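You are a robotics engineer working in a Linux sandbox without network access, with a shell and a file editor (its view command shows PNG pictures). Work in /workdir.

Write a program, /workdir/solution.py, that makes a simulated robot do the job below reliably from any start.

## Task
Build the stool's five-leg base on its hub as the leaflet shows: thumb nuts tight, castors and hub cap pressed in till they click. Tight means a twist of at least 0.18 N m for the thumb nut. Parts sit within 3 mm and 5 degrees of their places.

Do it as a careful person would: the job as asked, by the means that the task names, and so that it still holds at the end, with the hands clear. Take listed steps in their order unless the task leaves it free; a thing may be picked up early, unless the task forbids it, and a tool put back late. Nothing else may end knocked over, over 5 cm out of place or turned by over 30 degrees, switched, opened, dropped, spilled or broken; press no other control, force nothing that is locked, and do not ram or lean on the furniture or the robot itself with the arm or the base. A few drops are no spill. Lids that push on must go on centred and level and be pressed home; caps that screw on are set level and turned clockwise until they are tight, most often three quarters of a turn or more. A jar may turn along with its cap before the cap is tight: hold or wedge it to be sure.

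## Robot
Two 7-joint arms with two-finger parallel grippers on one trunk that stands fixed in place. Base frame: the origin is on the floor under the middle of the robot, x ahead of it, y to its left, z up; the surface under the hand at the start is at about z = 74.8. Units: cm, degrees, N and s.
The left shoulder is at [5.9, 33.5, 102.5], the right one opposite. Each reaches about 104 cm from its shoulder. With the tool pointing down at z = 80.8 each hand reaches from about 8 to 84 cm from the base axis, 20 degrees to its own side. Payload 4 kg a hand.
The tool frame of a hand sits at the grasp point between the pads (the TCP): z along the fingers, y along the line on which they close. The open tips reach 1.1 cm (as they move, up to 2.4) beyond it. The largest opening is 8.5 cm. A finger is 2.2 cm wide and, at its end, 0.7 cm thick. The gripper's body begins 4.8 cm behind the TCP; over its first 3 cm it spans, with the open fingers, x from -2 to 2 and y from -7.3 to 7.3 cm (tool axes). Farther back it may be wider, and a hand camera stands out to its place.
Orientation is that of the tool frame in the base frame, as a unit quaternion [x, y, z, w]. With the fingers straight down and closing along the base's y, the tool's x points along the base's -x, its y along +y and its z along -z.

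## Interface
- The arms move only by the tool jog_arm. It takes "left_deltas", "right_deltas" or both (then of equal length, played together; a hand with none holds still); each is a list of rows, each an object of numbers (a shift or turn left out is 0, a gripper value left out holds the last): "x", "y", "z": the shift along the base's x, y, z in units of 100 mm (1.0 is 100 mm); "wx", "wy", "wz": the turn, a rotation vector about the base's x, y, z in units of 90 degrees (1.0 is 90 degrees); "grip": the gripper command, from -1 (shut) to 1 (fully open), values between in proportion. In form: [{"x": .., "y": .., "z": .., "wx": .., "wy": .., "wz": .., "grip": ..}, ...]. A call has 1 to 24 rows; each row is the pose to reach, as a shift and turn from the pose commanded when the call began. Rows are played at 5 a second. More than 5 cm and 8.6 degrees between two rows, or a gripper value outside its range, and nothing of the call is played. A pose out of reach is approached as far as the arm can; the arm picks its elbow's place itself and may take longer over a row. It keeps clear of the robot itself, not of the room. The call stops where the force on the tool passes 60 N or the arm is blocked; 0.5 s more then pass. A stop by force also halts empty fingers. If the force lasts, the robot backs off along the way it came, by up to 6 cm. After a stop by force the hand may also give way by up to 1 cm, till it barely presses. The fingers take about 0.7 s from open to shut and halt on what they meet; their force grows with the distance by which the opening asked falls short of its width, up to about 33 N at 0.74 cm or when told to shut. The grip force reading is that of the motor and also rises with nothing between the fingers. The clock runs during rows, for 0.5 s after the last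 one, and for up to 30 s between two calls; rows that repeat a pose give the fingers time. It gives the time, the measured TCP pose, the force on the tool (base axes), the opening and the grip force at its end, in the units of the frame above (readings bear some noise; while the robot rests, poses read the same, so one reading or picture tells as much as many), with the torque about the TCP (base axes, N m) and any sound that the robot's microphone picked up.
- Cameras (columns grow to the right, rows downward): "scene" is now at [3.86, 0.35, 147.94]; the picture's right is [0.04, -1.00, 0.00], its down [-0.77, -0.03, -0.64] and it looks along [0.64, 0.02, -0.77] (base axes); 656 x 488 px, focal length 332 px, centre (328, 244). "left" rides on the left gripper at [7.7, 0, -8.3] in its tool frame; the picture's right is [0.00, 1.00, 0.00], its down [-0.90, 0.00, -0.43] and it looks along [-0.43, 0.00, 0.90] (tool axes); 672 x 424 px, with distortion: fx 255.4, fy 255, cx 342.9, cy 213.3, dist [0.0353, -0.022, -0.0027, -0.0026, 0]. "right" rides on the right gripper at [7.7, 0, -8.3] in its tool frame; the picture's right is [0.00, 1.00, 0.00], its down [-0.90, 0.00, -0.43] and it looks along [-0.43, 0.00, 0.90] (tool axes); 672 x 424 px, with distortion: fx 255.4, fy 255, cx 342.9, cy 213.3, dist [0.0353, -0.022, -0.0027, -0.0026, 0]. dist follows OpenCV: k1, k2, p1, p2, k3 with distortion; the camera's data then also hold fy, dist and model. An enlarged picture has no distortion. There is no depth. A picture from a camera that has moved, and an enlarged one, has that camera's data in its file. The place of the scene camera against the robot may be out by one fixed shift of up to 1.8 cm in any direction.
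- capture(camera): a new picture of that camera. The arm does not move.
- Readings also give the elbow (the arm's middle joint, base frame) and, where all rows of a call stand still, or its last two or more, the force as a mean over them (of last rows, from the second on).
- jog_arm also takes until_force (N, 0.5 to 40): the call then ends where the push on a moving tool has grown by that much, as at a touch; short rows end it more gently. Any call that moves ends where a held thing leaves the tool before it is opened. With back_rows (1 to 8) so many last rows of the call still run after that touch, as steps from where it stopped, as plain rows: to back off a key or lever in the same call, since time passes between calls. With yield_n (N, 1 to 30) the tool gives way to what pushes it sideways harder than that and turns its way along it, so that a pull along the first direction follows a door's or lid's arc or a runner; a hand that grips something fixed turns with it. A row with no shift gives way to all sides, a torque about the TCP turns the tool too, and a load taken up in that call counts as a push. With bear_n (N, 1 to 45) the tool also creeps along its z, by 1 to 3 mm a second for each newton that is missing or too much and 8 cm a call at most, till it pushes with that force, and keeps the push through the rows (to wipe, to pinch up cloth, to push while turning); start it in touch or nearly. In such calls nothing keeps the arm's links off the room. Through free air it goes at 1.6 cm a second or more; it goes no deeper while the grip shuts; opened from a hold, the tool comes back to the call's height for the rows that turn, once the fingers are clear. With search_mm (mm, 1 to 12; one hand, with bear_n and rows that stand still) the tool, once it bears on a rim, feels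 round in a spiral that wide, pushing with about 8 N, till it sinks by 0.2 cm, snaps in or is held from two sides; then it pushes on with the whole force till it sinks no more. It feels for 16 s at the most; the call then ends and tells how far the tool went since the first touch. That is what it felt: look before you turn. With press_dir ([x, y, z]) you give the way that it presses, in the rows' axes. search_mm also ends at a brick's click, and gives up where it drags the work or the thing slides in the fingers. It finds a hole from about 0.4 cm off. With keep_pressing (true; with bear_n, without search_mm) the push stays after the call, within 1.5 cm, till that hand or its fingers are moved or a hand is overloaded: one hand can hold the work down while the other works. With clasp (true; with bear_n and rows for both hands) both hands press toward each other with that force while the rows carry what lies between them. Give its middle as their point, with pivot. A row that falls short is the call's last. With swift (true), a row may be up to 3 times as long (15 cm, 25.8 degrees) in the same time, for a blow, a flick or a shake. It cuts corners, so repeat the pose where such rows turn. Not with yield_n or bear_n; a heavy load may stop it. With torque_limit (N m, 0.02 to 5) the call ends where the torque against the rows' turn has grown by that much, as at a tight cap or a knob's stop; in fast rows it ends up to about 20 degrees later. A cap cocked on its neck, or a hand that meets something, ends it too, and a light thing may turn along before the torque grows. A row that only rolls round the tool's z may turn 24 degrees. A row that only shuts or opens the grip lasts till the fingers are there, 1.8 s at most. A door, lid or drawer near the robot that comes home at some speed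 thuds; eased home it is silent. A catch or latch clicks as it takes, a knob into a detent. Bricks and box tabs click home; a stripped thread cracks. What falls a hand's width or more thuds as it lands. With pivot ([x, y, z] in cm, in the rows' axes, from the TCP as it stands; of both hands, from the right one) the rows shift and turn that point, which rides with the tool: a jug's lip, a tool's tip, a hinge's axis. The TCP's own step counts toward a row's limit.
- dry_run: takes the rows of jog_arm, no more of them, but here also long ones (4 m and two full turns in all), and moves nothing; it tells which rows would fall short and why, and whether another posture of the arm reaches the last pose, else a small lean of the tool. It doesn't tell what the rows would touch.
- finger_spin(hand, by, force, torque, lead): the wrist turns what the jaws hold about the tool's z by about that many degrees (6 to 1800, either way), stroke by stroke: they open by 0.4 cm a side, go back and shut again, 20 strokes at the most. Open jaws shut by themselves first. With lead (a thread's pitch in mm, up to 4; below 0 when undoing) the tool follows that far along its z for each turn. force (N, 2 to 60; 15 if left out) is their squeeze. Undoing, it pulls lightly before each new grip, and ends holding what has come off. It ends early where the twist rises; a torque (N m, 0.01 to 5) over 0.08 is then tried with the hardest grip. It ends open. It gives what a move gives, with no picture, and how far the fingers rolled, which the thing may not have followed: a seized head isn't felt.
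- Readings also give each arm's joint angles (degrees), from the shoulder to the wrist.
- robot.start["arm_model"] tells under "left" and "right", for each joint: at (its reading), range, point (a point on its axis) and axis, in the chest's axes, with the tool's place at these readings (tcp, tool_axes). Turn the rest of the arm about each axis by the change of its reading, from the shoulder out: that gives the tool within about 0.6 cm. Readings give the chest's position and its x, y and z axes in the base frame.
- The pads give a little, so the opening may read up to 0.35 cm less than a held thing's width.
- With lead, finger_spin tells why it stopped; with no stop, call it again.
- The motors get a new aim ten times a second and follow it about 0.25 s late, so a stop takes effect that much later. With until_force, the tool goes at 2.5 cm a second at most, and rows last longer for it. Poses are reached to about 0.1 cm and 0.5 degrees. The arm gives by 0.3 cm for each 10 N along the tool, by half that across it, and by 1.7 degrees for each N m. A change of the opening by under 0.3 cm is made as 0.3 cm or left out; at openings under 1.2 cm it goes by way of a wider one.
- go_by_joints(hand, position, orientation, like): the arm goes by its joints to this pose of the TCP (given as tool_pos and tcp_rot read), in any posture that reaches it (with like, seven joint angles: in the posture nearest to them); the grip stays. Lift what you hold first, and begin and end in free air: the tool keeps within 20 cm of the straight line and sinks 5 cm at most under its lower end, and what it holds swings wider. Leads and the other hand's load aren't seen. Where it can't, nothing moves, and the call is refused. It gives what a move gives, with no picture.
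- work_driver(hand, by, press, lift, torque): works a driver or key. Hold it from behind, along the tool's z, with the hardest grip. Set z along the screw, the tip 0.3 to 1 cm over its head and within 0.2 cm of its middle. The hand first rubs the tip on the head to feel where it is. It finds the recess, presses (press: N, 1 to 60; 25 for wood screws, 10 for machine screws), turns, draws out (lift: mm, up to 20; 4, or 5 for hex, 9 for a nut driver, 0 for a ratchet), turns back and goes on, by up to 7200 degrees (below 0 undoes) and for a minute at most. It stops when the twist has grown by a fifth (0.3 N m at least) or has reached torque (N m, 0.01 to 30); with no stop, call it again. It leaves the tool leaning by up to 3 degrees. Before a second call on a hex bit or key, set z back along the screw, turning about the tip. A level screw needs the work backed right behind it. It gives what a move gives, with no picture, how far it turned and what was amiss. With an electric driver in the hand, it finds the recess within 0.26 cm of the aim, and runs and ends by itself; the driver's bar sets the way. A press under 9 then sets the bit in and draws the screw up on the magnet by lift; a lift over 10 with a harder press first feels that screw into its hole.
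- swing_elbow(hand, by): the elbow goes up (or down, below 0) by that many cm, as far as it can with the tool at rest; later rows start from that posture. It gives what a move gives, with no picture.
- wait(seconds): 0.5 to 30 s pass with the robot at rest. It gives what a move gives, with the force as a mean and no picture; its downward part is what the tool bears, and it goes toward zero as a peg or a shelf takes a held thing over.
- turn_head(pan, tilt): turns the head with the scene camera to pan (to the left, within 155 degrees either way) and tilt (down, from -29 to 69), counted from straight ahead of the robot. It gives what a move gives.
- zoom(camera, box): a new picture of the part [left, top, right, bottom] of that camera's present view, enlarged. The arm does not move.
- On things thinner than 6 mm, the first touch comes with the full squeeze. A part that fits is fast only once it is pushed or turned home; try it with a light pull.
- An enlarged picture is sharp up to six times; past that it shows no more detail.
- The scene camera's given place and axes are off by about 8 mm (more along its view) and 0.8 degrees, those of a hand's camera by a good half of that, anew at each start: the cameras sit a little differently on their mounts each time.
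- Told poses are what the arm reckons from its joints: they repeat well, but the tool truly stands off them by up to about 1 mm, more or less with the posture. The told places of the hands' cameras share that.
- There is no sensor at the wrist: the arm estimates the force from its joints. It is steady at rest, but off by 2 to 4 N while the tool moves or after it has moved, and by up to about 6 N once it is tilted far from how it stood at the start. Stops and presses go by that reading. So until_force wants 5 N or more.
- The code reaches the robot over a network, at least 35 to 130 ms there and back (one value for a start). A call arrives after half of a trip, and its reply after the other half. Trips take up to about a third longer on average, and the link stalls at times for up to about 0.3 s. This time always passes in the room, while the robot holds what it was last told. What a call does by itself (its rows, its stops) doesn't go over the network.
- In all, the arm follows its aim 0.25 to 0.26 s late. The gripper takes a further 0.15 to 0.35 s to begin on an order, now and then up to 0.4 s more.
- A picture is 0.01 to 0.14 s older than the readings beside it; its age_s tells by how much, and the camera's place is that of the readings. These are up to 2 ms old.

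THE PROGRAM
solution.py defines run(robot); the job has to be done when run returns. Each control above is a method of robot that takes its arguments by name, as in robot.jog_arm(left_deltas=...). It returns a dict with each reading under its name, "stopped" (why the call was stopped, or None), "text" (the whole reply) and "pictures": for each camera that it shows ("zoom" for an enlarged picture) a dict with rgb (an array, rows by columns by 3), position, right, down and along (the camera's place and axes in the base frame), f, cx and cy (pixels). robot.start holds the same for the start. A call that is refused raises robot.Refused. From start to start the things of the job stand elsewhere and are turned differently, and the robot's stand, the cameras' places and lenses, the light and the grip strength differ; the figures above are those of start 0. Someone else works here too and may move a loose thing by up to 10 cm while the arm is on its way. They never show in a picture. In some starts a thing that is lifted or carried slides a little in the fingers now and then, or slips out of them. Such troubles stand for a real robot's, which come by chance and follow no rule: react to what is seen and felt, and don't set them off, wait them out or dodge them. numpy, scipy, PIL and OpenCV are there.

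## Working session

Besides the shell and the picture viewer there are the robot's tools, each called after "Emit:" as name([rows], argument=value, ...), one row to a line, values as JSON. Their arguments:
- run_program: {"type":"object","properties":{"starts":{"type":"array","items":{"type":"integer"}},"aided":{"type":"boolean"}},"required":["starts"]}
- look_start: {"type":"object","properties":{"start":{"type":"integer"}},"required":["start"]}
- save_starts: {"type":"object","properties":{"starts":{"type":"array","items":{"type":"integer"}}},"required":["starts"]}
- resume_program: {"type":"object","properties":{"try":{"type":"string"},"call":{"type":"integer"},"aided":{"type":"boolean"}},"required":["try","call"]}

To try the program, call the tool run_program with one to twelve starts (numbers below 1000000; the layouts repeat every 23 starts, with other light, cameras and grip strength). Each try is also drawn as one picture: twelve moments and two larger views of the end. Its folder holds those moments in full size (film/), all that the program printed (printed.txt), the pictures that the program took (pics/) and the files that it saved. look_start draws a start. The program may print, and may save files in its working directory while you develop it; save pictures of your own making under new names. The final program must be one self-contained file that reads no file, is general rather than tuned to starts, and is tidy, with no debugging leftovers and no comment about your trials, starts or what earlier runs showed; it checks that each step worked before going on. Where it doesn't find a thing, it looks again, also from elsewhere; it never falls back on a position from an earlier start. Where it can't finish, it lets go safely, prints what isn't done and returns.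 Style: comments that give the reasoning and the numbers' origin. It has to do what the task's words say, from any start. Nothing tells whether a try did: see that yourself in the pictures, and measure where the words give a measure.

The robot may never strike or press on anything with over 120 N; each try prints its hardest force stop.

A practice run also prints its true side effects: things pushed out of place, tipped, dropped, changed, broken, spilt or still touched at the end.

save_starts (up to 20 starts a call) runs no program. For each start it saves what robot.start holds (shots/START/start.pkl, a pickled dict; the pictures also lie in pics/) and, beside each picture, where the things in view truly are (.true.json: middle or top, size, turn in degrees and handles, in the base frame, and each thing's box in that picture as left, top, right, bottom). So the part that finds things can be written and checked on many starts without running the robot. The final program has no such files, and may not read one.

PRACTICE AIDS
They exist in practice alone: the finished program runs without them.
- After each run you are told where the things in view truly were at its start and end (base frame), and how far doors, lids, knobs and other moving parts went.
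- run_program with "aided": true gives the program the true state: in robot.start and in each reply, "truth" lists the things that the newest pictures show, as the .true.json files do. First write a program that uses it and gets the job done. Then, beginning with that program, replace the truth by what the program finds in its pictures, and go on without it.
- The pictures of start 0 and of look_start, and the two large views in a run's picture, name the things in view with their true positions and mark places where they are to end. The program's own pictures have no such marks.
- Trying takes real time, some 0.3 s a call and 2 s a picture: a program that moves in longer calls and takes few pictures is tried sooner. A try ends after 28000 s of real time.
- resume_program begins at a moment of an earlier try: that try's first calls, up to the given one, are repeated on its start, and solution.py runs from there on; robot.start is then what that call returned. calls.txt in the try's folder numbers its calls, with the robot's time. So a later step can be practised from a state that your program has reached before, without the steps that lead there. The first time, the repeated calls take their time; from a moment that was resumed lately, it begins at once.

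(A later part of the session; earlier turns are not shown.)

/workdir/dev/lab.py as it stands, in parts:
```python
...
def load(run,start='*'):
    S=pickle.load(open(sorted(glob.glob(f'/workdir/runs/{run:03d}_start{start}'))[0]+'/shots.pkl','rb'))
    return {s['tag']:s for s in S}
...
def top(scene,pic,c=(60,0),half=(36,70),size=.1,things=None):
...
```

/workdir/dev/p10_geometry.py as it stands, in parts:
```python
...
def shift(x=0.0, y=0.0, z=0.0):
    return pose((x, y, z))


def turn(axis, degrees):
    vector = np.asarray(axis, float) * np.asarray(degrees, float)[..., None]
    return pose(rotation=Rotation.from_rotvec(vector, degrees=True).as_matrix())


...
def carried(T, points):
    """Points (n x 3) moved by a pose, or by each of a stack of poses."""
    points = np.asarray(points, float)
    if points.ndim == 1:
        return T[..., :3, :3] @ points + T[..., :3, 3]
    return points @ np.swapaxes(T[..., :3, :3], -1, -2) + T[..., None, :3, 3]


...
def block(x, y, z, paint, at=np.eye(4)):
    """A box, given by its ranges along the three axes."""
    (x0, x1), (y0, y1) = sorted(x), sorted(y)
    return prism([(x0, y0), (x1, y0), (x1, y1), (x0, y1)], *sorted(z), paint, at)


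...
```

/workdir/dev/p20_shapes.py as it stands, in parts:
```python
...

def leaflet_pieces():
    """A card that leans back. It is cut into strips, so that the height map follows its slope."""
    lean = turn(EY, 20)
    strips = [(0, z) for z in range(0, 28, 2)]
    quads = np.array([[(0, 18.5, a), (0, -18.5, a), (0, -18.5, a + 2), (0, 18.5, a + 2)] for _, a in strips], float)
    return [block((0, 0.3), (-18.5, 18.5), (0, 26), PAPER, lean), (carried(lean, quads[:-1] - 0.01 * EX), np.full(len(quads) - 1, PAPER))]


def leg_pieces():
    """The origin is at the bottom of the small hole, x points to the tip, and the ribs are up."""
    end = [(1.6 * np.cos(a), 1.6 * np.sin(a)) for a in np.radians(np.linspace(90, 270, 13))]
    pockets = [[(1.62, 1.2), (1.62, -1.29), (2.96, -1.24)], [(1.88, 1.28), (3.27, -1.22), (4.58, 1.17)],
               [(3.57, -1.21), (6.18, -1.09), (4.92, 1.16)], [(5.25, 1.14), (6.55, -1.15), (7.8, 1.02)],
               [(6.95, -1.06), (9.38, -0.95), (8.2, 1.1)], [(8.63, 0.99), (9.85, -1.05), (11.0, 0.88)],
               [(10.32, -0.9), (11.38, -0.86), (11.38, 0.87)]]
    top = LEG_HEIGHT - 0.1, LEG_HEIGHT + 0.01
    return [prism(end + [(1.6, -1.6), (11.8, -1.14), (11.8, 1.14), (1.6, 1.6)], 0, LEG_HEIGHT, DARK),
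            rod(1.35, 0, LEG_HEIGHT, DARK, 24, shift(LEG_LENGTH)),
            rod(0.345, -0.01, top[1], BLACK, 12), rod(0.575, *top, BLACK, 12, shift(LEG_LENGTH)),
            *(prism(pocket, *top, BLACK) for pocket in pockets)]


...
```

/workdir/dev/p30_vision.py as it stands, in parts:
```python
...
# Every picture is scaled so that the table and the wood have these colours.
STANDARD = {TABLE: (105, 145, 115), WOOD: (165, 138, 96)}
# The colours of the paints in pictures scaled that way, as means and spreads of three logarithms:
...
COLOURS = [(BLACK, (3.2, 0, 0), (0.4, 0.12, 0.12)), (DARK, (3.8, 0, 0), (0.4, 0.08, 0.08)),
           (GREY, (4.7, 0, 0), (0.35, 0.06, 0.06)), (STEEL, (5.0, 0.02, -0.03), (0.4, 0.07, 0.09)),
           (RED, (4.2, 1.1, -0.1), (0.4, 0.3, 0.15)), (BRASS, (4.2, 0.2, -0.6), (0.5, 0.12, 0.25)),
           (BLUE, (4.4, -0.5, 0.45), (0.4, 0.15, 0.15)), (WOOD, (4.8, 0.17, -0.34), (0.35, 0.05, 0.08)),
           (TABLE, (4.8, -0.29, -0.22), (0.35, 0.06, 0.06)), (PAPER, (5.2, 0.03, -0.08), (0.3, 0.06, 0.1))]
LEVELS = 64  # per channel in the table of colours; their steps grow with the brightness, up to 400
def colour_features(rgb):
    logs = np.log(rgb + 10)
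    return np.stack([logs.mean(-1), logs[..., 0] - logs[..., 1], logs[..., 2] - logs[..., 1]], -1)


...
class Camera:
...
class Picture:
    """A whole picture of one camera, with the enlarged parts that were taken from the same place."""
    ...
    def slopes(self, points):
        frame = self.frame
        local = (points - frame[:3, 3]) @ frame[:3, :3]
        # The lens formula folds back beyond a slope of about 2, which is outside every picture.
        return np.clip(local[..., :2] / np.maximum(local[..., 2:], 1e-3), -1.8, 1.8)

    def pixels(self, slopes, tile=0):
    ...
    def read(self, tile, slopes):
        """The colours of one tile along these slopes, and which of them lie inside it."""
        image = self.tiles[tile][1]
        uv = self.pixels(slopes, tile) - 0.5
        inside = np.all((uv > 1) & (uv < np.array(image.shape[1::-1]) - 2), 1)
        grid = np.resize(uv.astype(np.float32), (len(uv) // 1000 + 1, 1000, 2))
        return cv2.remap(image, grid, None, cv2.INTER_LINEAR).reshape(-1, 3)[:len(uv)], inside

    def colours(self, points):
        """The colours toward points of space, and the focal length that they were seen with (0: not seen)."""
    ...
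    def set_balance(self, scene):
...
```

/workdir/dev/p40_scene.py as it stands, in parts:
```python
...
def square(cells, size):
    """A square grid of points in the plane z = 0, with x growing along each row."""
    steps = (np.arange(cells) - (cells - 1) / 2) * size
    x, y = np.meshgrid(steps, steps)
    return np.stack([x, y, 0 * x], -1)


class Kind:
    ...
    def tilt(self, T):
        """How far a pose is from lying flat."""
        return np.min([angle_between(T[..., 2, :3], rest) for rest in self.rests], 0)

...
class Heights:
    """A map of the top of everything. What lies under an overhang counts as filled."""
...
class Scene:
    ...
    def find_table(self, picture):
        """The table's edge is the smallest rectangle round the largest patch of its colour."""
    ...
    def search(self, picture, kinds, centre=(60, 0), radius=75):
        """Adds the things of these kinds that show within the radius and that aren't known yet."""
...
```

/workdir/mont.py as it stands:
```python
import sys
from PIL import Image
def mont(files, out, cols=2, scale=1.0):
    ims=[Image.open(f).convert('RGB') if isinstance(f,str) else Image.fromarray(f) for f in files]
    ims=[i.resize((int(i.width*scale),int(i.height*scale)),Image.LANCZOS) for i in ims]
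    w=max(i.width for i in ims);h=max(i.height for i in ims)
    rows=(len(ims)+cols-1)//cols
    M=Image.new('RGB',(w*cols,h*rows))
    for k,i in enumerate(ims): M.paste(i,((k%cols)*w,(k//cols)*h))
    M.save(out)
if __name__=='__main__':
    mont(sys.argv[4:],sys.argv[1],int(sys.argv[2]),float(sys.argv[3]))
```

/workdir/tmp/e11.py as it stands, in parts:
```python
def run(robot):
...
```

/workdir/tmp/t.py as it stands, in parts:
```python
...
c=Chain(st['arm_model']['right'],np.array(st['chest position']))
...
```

View /workdir/tmp/a.png

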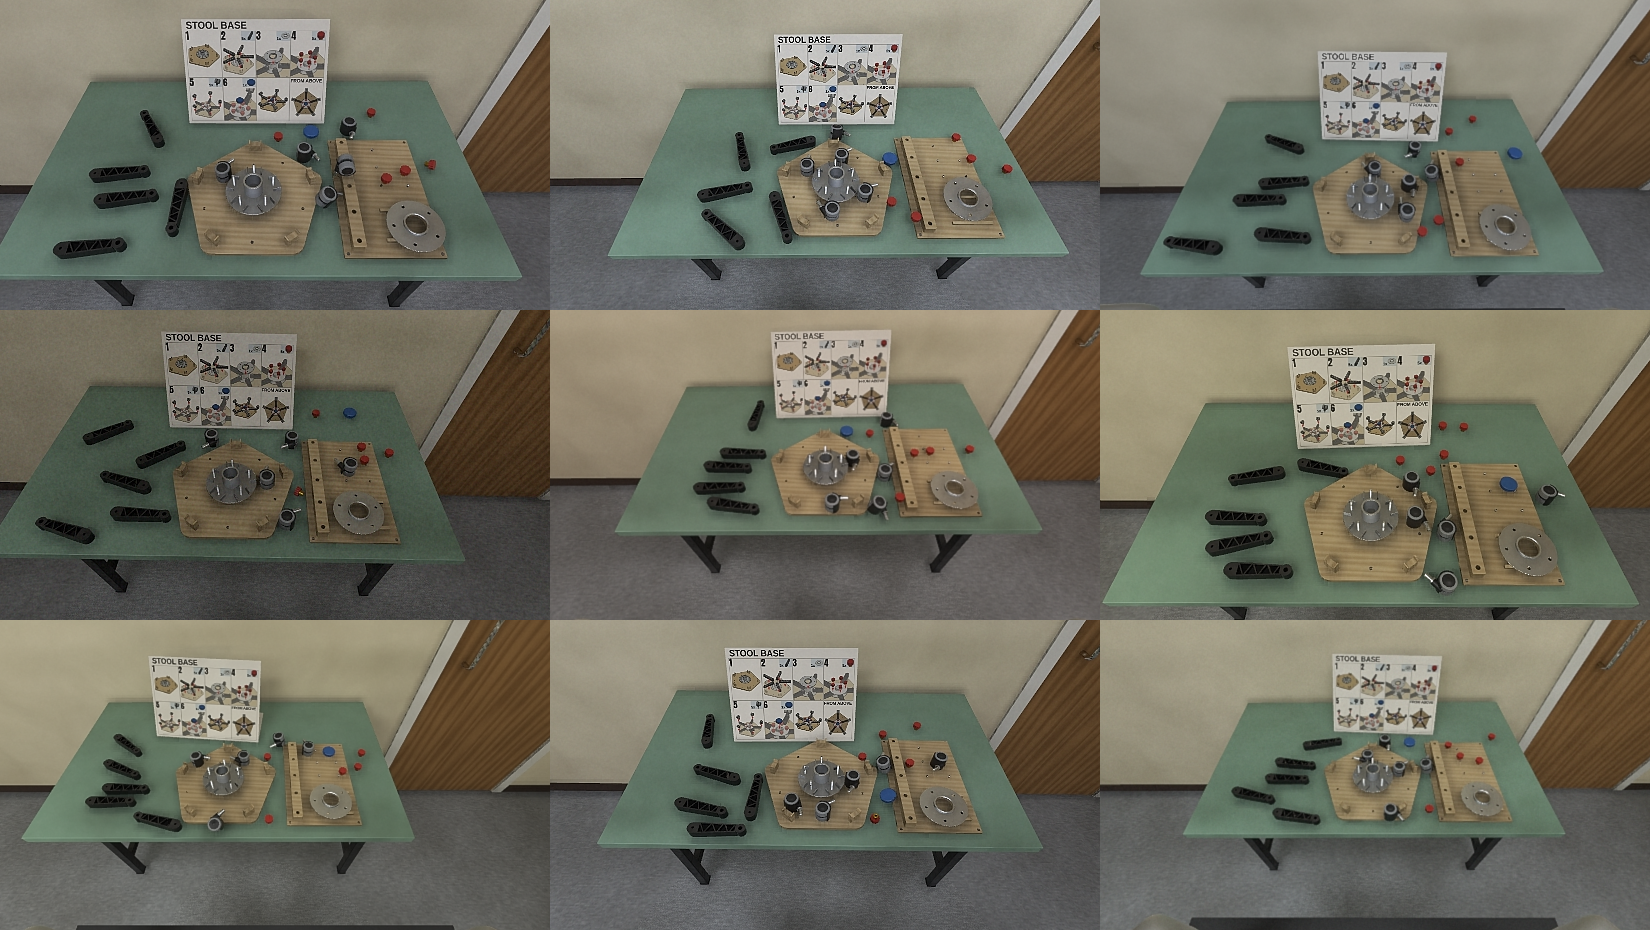

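```bash
cd /workdir; cat >> dev/lab.py <<'EOF'
def head(s):
    S=load(10 if s in(3,8,9) else 11,s); pic=Picture(Camera('scene'),S['full'])
    for t in S:
        if t[0]=='t' and t!='truth': pic.add(S[t])
    tr=S['truth']['truth']
    while isinstance(tr,dict): tr=tr.get('things') or tr.get('scene')
    return S,pic,tr
EOF
cat > tmp/t4.py <<'EOF'
exec(open('/workdir/dev/lab.py').read())
A=[]
for s in range(12):
    S,pic,tr=head(s)
    g=square(120,.5)+(58,0,74.5); c=pic.colours(np.concatenate([g,g+(0,-25,0),g+(0,25,0)]))[0].reshape(-1,3); f=colour_features(c)
    u0=np.percentile(f[:,1],20); tab=np.median(c[(np.abs(f[:,1]-u0)<.06)&(f[:,0]>4.2)],0)
    u1=np.percentile(f[:,1],80); wood=np.median(c[(np.abs(f[:,1]-u1)<.06)&(f[:,0]>4.2)],0)
    A.append(np.r_[tab,wood]); print(s,tab,wood,np.log(wood/tab),S['full']['f'])
print(np.exp(np.log(A).mean(0)))
S=load(5); cal=pickle.load(open('tmp/cal4.pkl','rb'))
mont([S[t]['rgb'] for t in('leaf','leaf2','leaf3')]+[head(7)[1].tiles[2][0]['rgb']],'tmp/a.png',2,.9)
EOF
python tmp/t4.py
```

```text
0 [ 87.3  105.55  93.51] [126.15 109.68  84.62] [ 0.37  0.04 -0.1 ] 332.3
1 [100.95 123.92 110.35] [143.68 127.92 100.38] [ 0.35  0.03 -0.09] 280.4
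2 [ 87.49 107.79  96.  ] [128.57 114.12  89.39] [ 0.38  0.06 -0.07] 269.5
3 [122.1  124.85  94.96] [171.11 128.53  84.96] [ 0.34  0.03 -0.11] 273.7
4 [68.91 82.95 69.96] [102.19  87.45  63.37] [ 0.39  0.05 -0.1 ] 305.0
5 [ 99.88 115.52  96.81] [146.81 122.75  89.55] [ 0.39  0.06 -0.08] 286.4
6 [ 92.08 109.55  87.81] [134.29 115.02  80.54] [ 0.38  0.05 -0.09] 313.2
7 [ 93.62 112.76  93.07] [134.55 116.76  83.82] [ 0.36  0.03 -0.1 ] 261.0
8 [106.32 124.68 103.6 ] [150.56 128.27  92.92] [ 0.35  0.03 -0.11] 276.4
9 [102.56 121.95 101.85] [146.13 125.27  91.49] [ 0.35  0.03 -0.11] 323.7
10 [ 90.85 110.06  95.81] [130.72 113.51  85.92] [ 0.36  0.03 -0.11] 291.8
11 [ 97.66 119.82 101.38] [143.22 126.42  92.94] [ 0.38  0.05 -0.09] 257.4
[ 95.   112.66  94.9  137.21 117.38  86.18]
```

View /workdir/tmp/a.png

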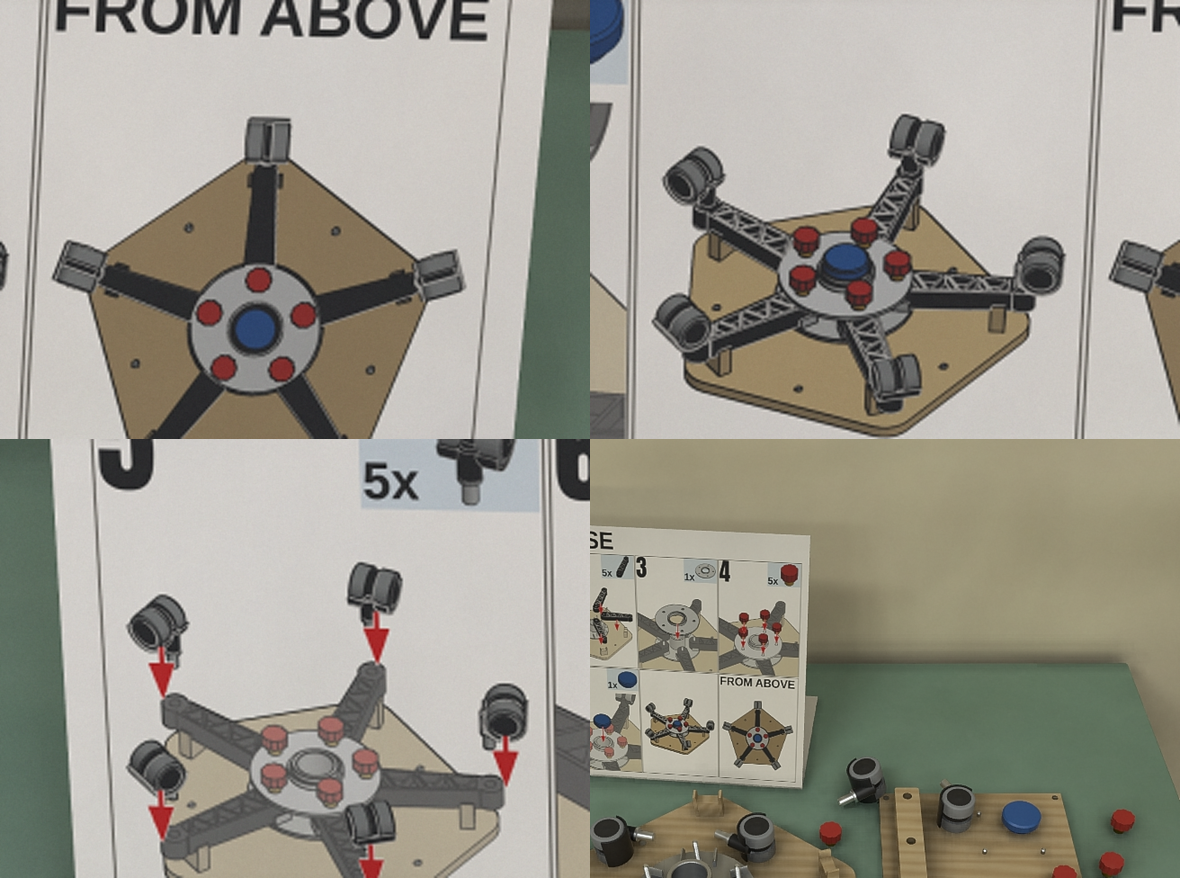

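```bash
cd /workdir; cat > tmp/t5.py <<'EOF'
exec(open('/workdir/dev/lab.py').read())
from scipy.optimize import least_squares
for s,C in ((0,[(181,19),(329,19),(324,123),(190,123)]),(6,[(1287-1100,347-310),(1435-1100,344-310),(1430-1100,445-310),(1297-1100,448-310)]),(10,[(725-550,648-620),(857-550,648-620),(855-550,741-620),(736-550,741-620)])):
    S,pic,tr=head(s); C=np.array(C)+(60,90)
    def r(p):
        T=shift(p[0],p[1],74)@turn(EZ,p[2])@turn(EY,p[3]); P=[(0,p[4],p[5]),(0,-p[4],p[5]),(0,-p[4],0),(0,p[4],0)]
        return (pic.pixels(pic.slopes(carried(T,P)))-C).ravel()
    so=least_squares(r,[78,0,0,20,20,30]); print(so.x,so.fun)
EOF
python tmp/t5.py
```

```text
[78.62  3.68  0.32 30.81 21.09 30.4 ] [ 0.23  0.16  0.31 -0.16 -0.35 -0.2  -0.25  0.2 ]
[73.51  1.41  2.02 30.37 21.54 30.6 ] [ 0.05 -0.16  0.05  0.16 -0.06 -0.18 -0.05  0.18]
[81.5   8.47  0.62 29.09 21.63 31.2 ] [ 0.39  0.33  0.82 -0.34 -0.92 -0.42 -0.43  0.43]
```

```bash
cd /workdir; python - <<'EOF'
import re
s=open('dev/p20_shapes.py').read()
a=s.index('def leaflet_pieces'); b=s.index('def leg_pieces')
s=s[:a]+'''def leaflet_pieces():
    """A card that leans back. It is cut into strips, so that the height map follows its slope."""
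    return [block((0, 0.3), (-21.2, 21.2), (z, z + 2.4), PAPER, shift(z=0.15) @ turn(EY, 30)) for z in range(0, 30, 2)]


'''+s[b:]
open('dev/p20_shapes.py','w').write(s)
s=open('dev/p30_vision.py').read()
s=s.replace("STANDARD = {TABLE: (105, 145, 115), WOOD: (165, 138, 96)}","STANDARD = {TABLE: (94, 114, 100), WOOD: (136, 119, 90)}")
s=s.replace("(WOOD, (4.8, 0.17, -0.34), (0.35, 0.05, 0.08))","(WOOD, (4.7, 0.13, -0.26), (0.3, 0.035, 0.05))").replace("(TABLE, (4.8, -0.29, -0.22), (0.35, 0.06, 0.06))","(TABLE, (4.65, -0.18, -0.12), (0.3, 0.04, 0.04))").replace("(PAPER, (5.2, 0.03, -0.08), (0.3, 0.06, 0.1))","(PAPER, (5.1, 0.03, -0.03), (0.2, 0.03, 0.04))").replace("(STEEL, (5.0, 0.02, -0.03), (0.4, 0.07, 0.09))","(STEEL, (4.8, 0.03, -0.04), (0.35, 0.04, 0.07))").replace("(GREY, (4.7, 0, 0), (0.35, 0.06, 0.06))","(GREY, (4.5, 0, 0), (0.3, 0.04, 0.05))")
open('dev/p30_vision.py','w').write(s)
EOF
cat > tmp/t2.py <<'EOF'
exec(open('/workdir/dev/lab.py').read())
import cProfile,pstats
def one(s):
    S,pic,tr=head(s); t0=time.time()
    sc=Scene()
    pic.set_balance(sc); sc.find_table(pic); pic.set_balance(sc)
    sc.search(pic,FIXTURES); print(time.time()-t0); pic.set_balance(sc); print(pic.balance)
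    sc.ground=Heights(sc,sc.things)
    sc.search(pic,PARTS); print(time.time()-t0)
    for t in sc.things: print(t.kind.name,t.centre,'tilt %.0f score %.1f dens %.2f edges %.2f'%(t.kind.tilt(t.pose),t.score,t.density,t.edges))
    mont([top(sc,pic,c=(65,0),half=(42,70))],'tmp/a.png',1,1)
cProfile.run('one(int(sys.argv[1]))','tmp/prof'); pstats.Stats('tmp/prof').sort_stats('cumtime').print_stats(16)
EOF
python tmp/t2.py 9 | cut -c1-150 | grep -v "^$"
```

```text
1.0298218727111816
[0.91 0.93 0.97]
8.981521368026733
hub [54.22 -2.32 78.27] tilt 0 score 1113.8 dens 2.46 edges 0.25
kit [ 55.87 -33.85  76.13] tilt 0 score 923.5 dens 2.11 edges 0.33
leaflet [76.35 -3.48 87.74] tilt 0 score 460.6 dens 1.37 edges 0.23
hub cap [ 63.58 -51.4   75.4 ] tilt 0 score 48.4 dens 2.91 edges 0.77
thumb nut [ 65.74 -18.24  75.7 ] tilt 0 score 21.2 dens 2.89 edges 0.81
thumb nut [ 71.67 -17.76  78.1 ] tilt 0 score 18.3 dens 2.67 edges 0.67
thumb nut [ 82.38 -32.86  75.7 ] tilt 0 score 21.6 dens 2.87 edges 0.83
thumb nut [ 67.26 -39.35  76.5 ] tilt 0 score 23.0 dens 2.91 edges 0.86
thumb nut [ 59.21 -28.45  76.5 ] tilt 0 score 20.2 dens 2.91 edges 0.72
clamp ring [ 41.67 -32.22  82.02] tilt 84 score 36.9 dens 1.05 edges 0.15
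castor [51.7  -9.07 80.2 ] tilt 0 score 45.4 dens 2.03 edges 0.51
castor [64.61 -1.68 78.  ] tilt 0 score 49.3 dens 1.96 edges 0.67
castor [ 63.25 -10.95  77.9 ] tilt 0 score 53.5 dens 2.06 edges 0.64
leg [61.47 34.54 77.63] tilt 23 score 127.4 dens 2.24 edges 0.85
leg [72.38 28.22 75.7 ] tilt 0 score 107.7 dens 1.95 edges 0.69
castor [ 77.87 -46.43  76.7 ] tilt 0 score 44.9 dens 1.83 edges 0.68
leg [37.84 21.99 75.7 ] tilt 0 score 129.4 dens 2.14 edges 0.79
leg [43.99 27.77 75.7 ] tilt 0 score 115.9 dens 2.02 edges 0.75
leg [51.76 29.53 75.7 ] tilt 0 score 108.1 dens 1.97 edges 0.71
castor [ 43.42 -23.98  78.71] tilt 90 score 58.3 dens 2.61 edges 0.69
Sun Dec 27 18:45:24 2026    tmp/prof
         3224926 function calls (3224397 primitive calls) in 10.050 seconds
   Ordered by: cumulative time
   List reduced from 696 to 16 due to restriction <16>
   ncalls  tottime  percall  cumtime  percall filename:lineno(function)
     12/1    0.000    0.000   10.050   10.050 {built-in method builtins.exec}
        1    0.001    0.001   10.050   10.050 <string>:1(<module>)
        1    0.000    0.000   10.049   10.049 /workdir/tmp/t2.py:3(one)
        2    0.021    0.010    8.715    4.357 /workdir/dev/p40_scene.py:254(search)
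       20    0.004    0.000    7.303    0.365 /workdir/dev/p40_scene.py:234(identify)
       93    0.003    0.000    4.981    0.054 /workdir/dev/p40_scene.py:219(settle)
      651    0.183    0.000    2.459    0.004 /workdir/dev/p30_vision.py:124(match_edges)
      186    0.077    0.000    2.324    0.012 /workdir/dev/p30_vision.py:160(fit)
       31    0.722    0.023    2.241    0.072 /workdir/dev/p40_scene.py:167(guesses)
      177    0.067    0.000    2.079    0.012 /workdir/dev/p40_scene.py:145(gains)
     3403    1.167    0.000    1.988    0.001 /workdir/dev/p10_geometry.py:139(cast)
     1488    0.500    0.000    1.934    0.001 /workdir/dev/p30_vision.py:98(colours)
      831    0.182    0.000    1.705    0.002 /workdir/dev/p40_scene.py:127(sight)
      186    0.234    0.001    1.681    0.009 /workdir/dev/p40_scene.py:196(rested)
    30960    0.319    0.000    1.372    0.000 /workdir/dev/p40_scene.py:98(rise)
     5942    0.186    0.000    1.134    0.000 /workdir/dev/p30_vision.py:90(read)
```

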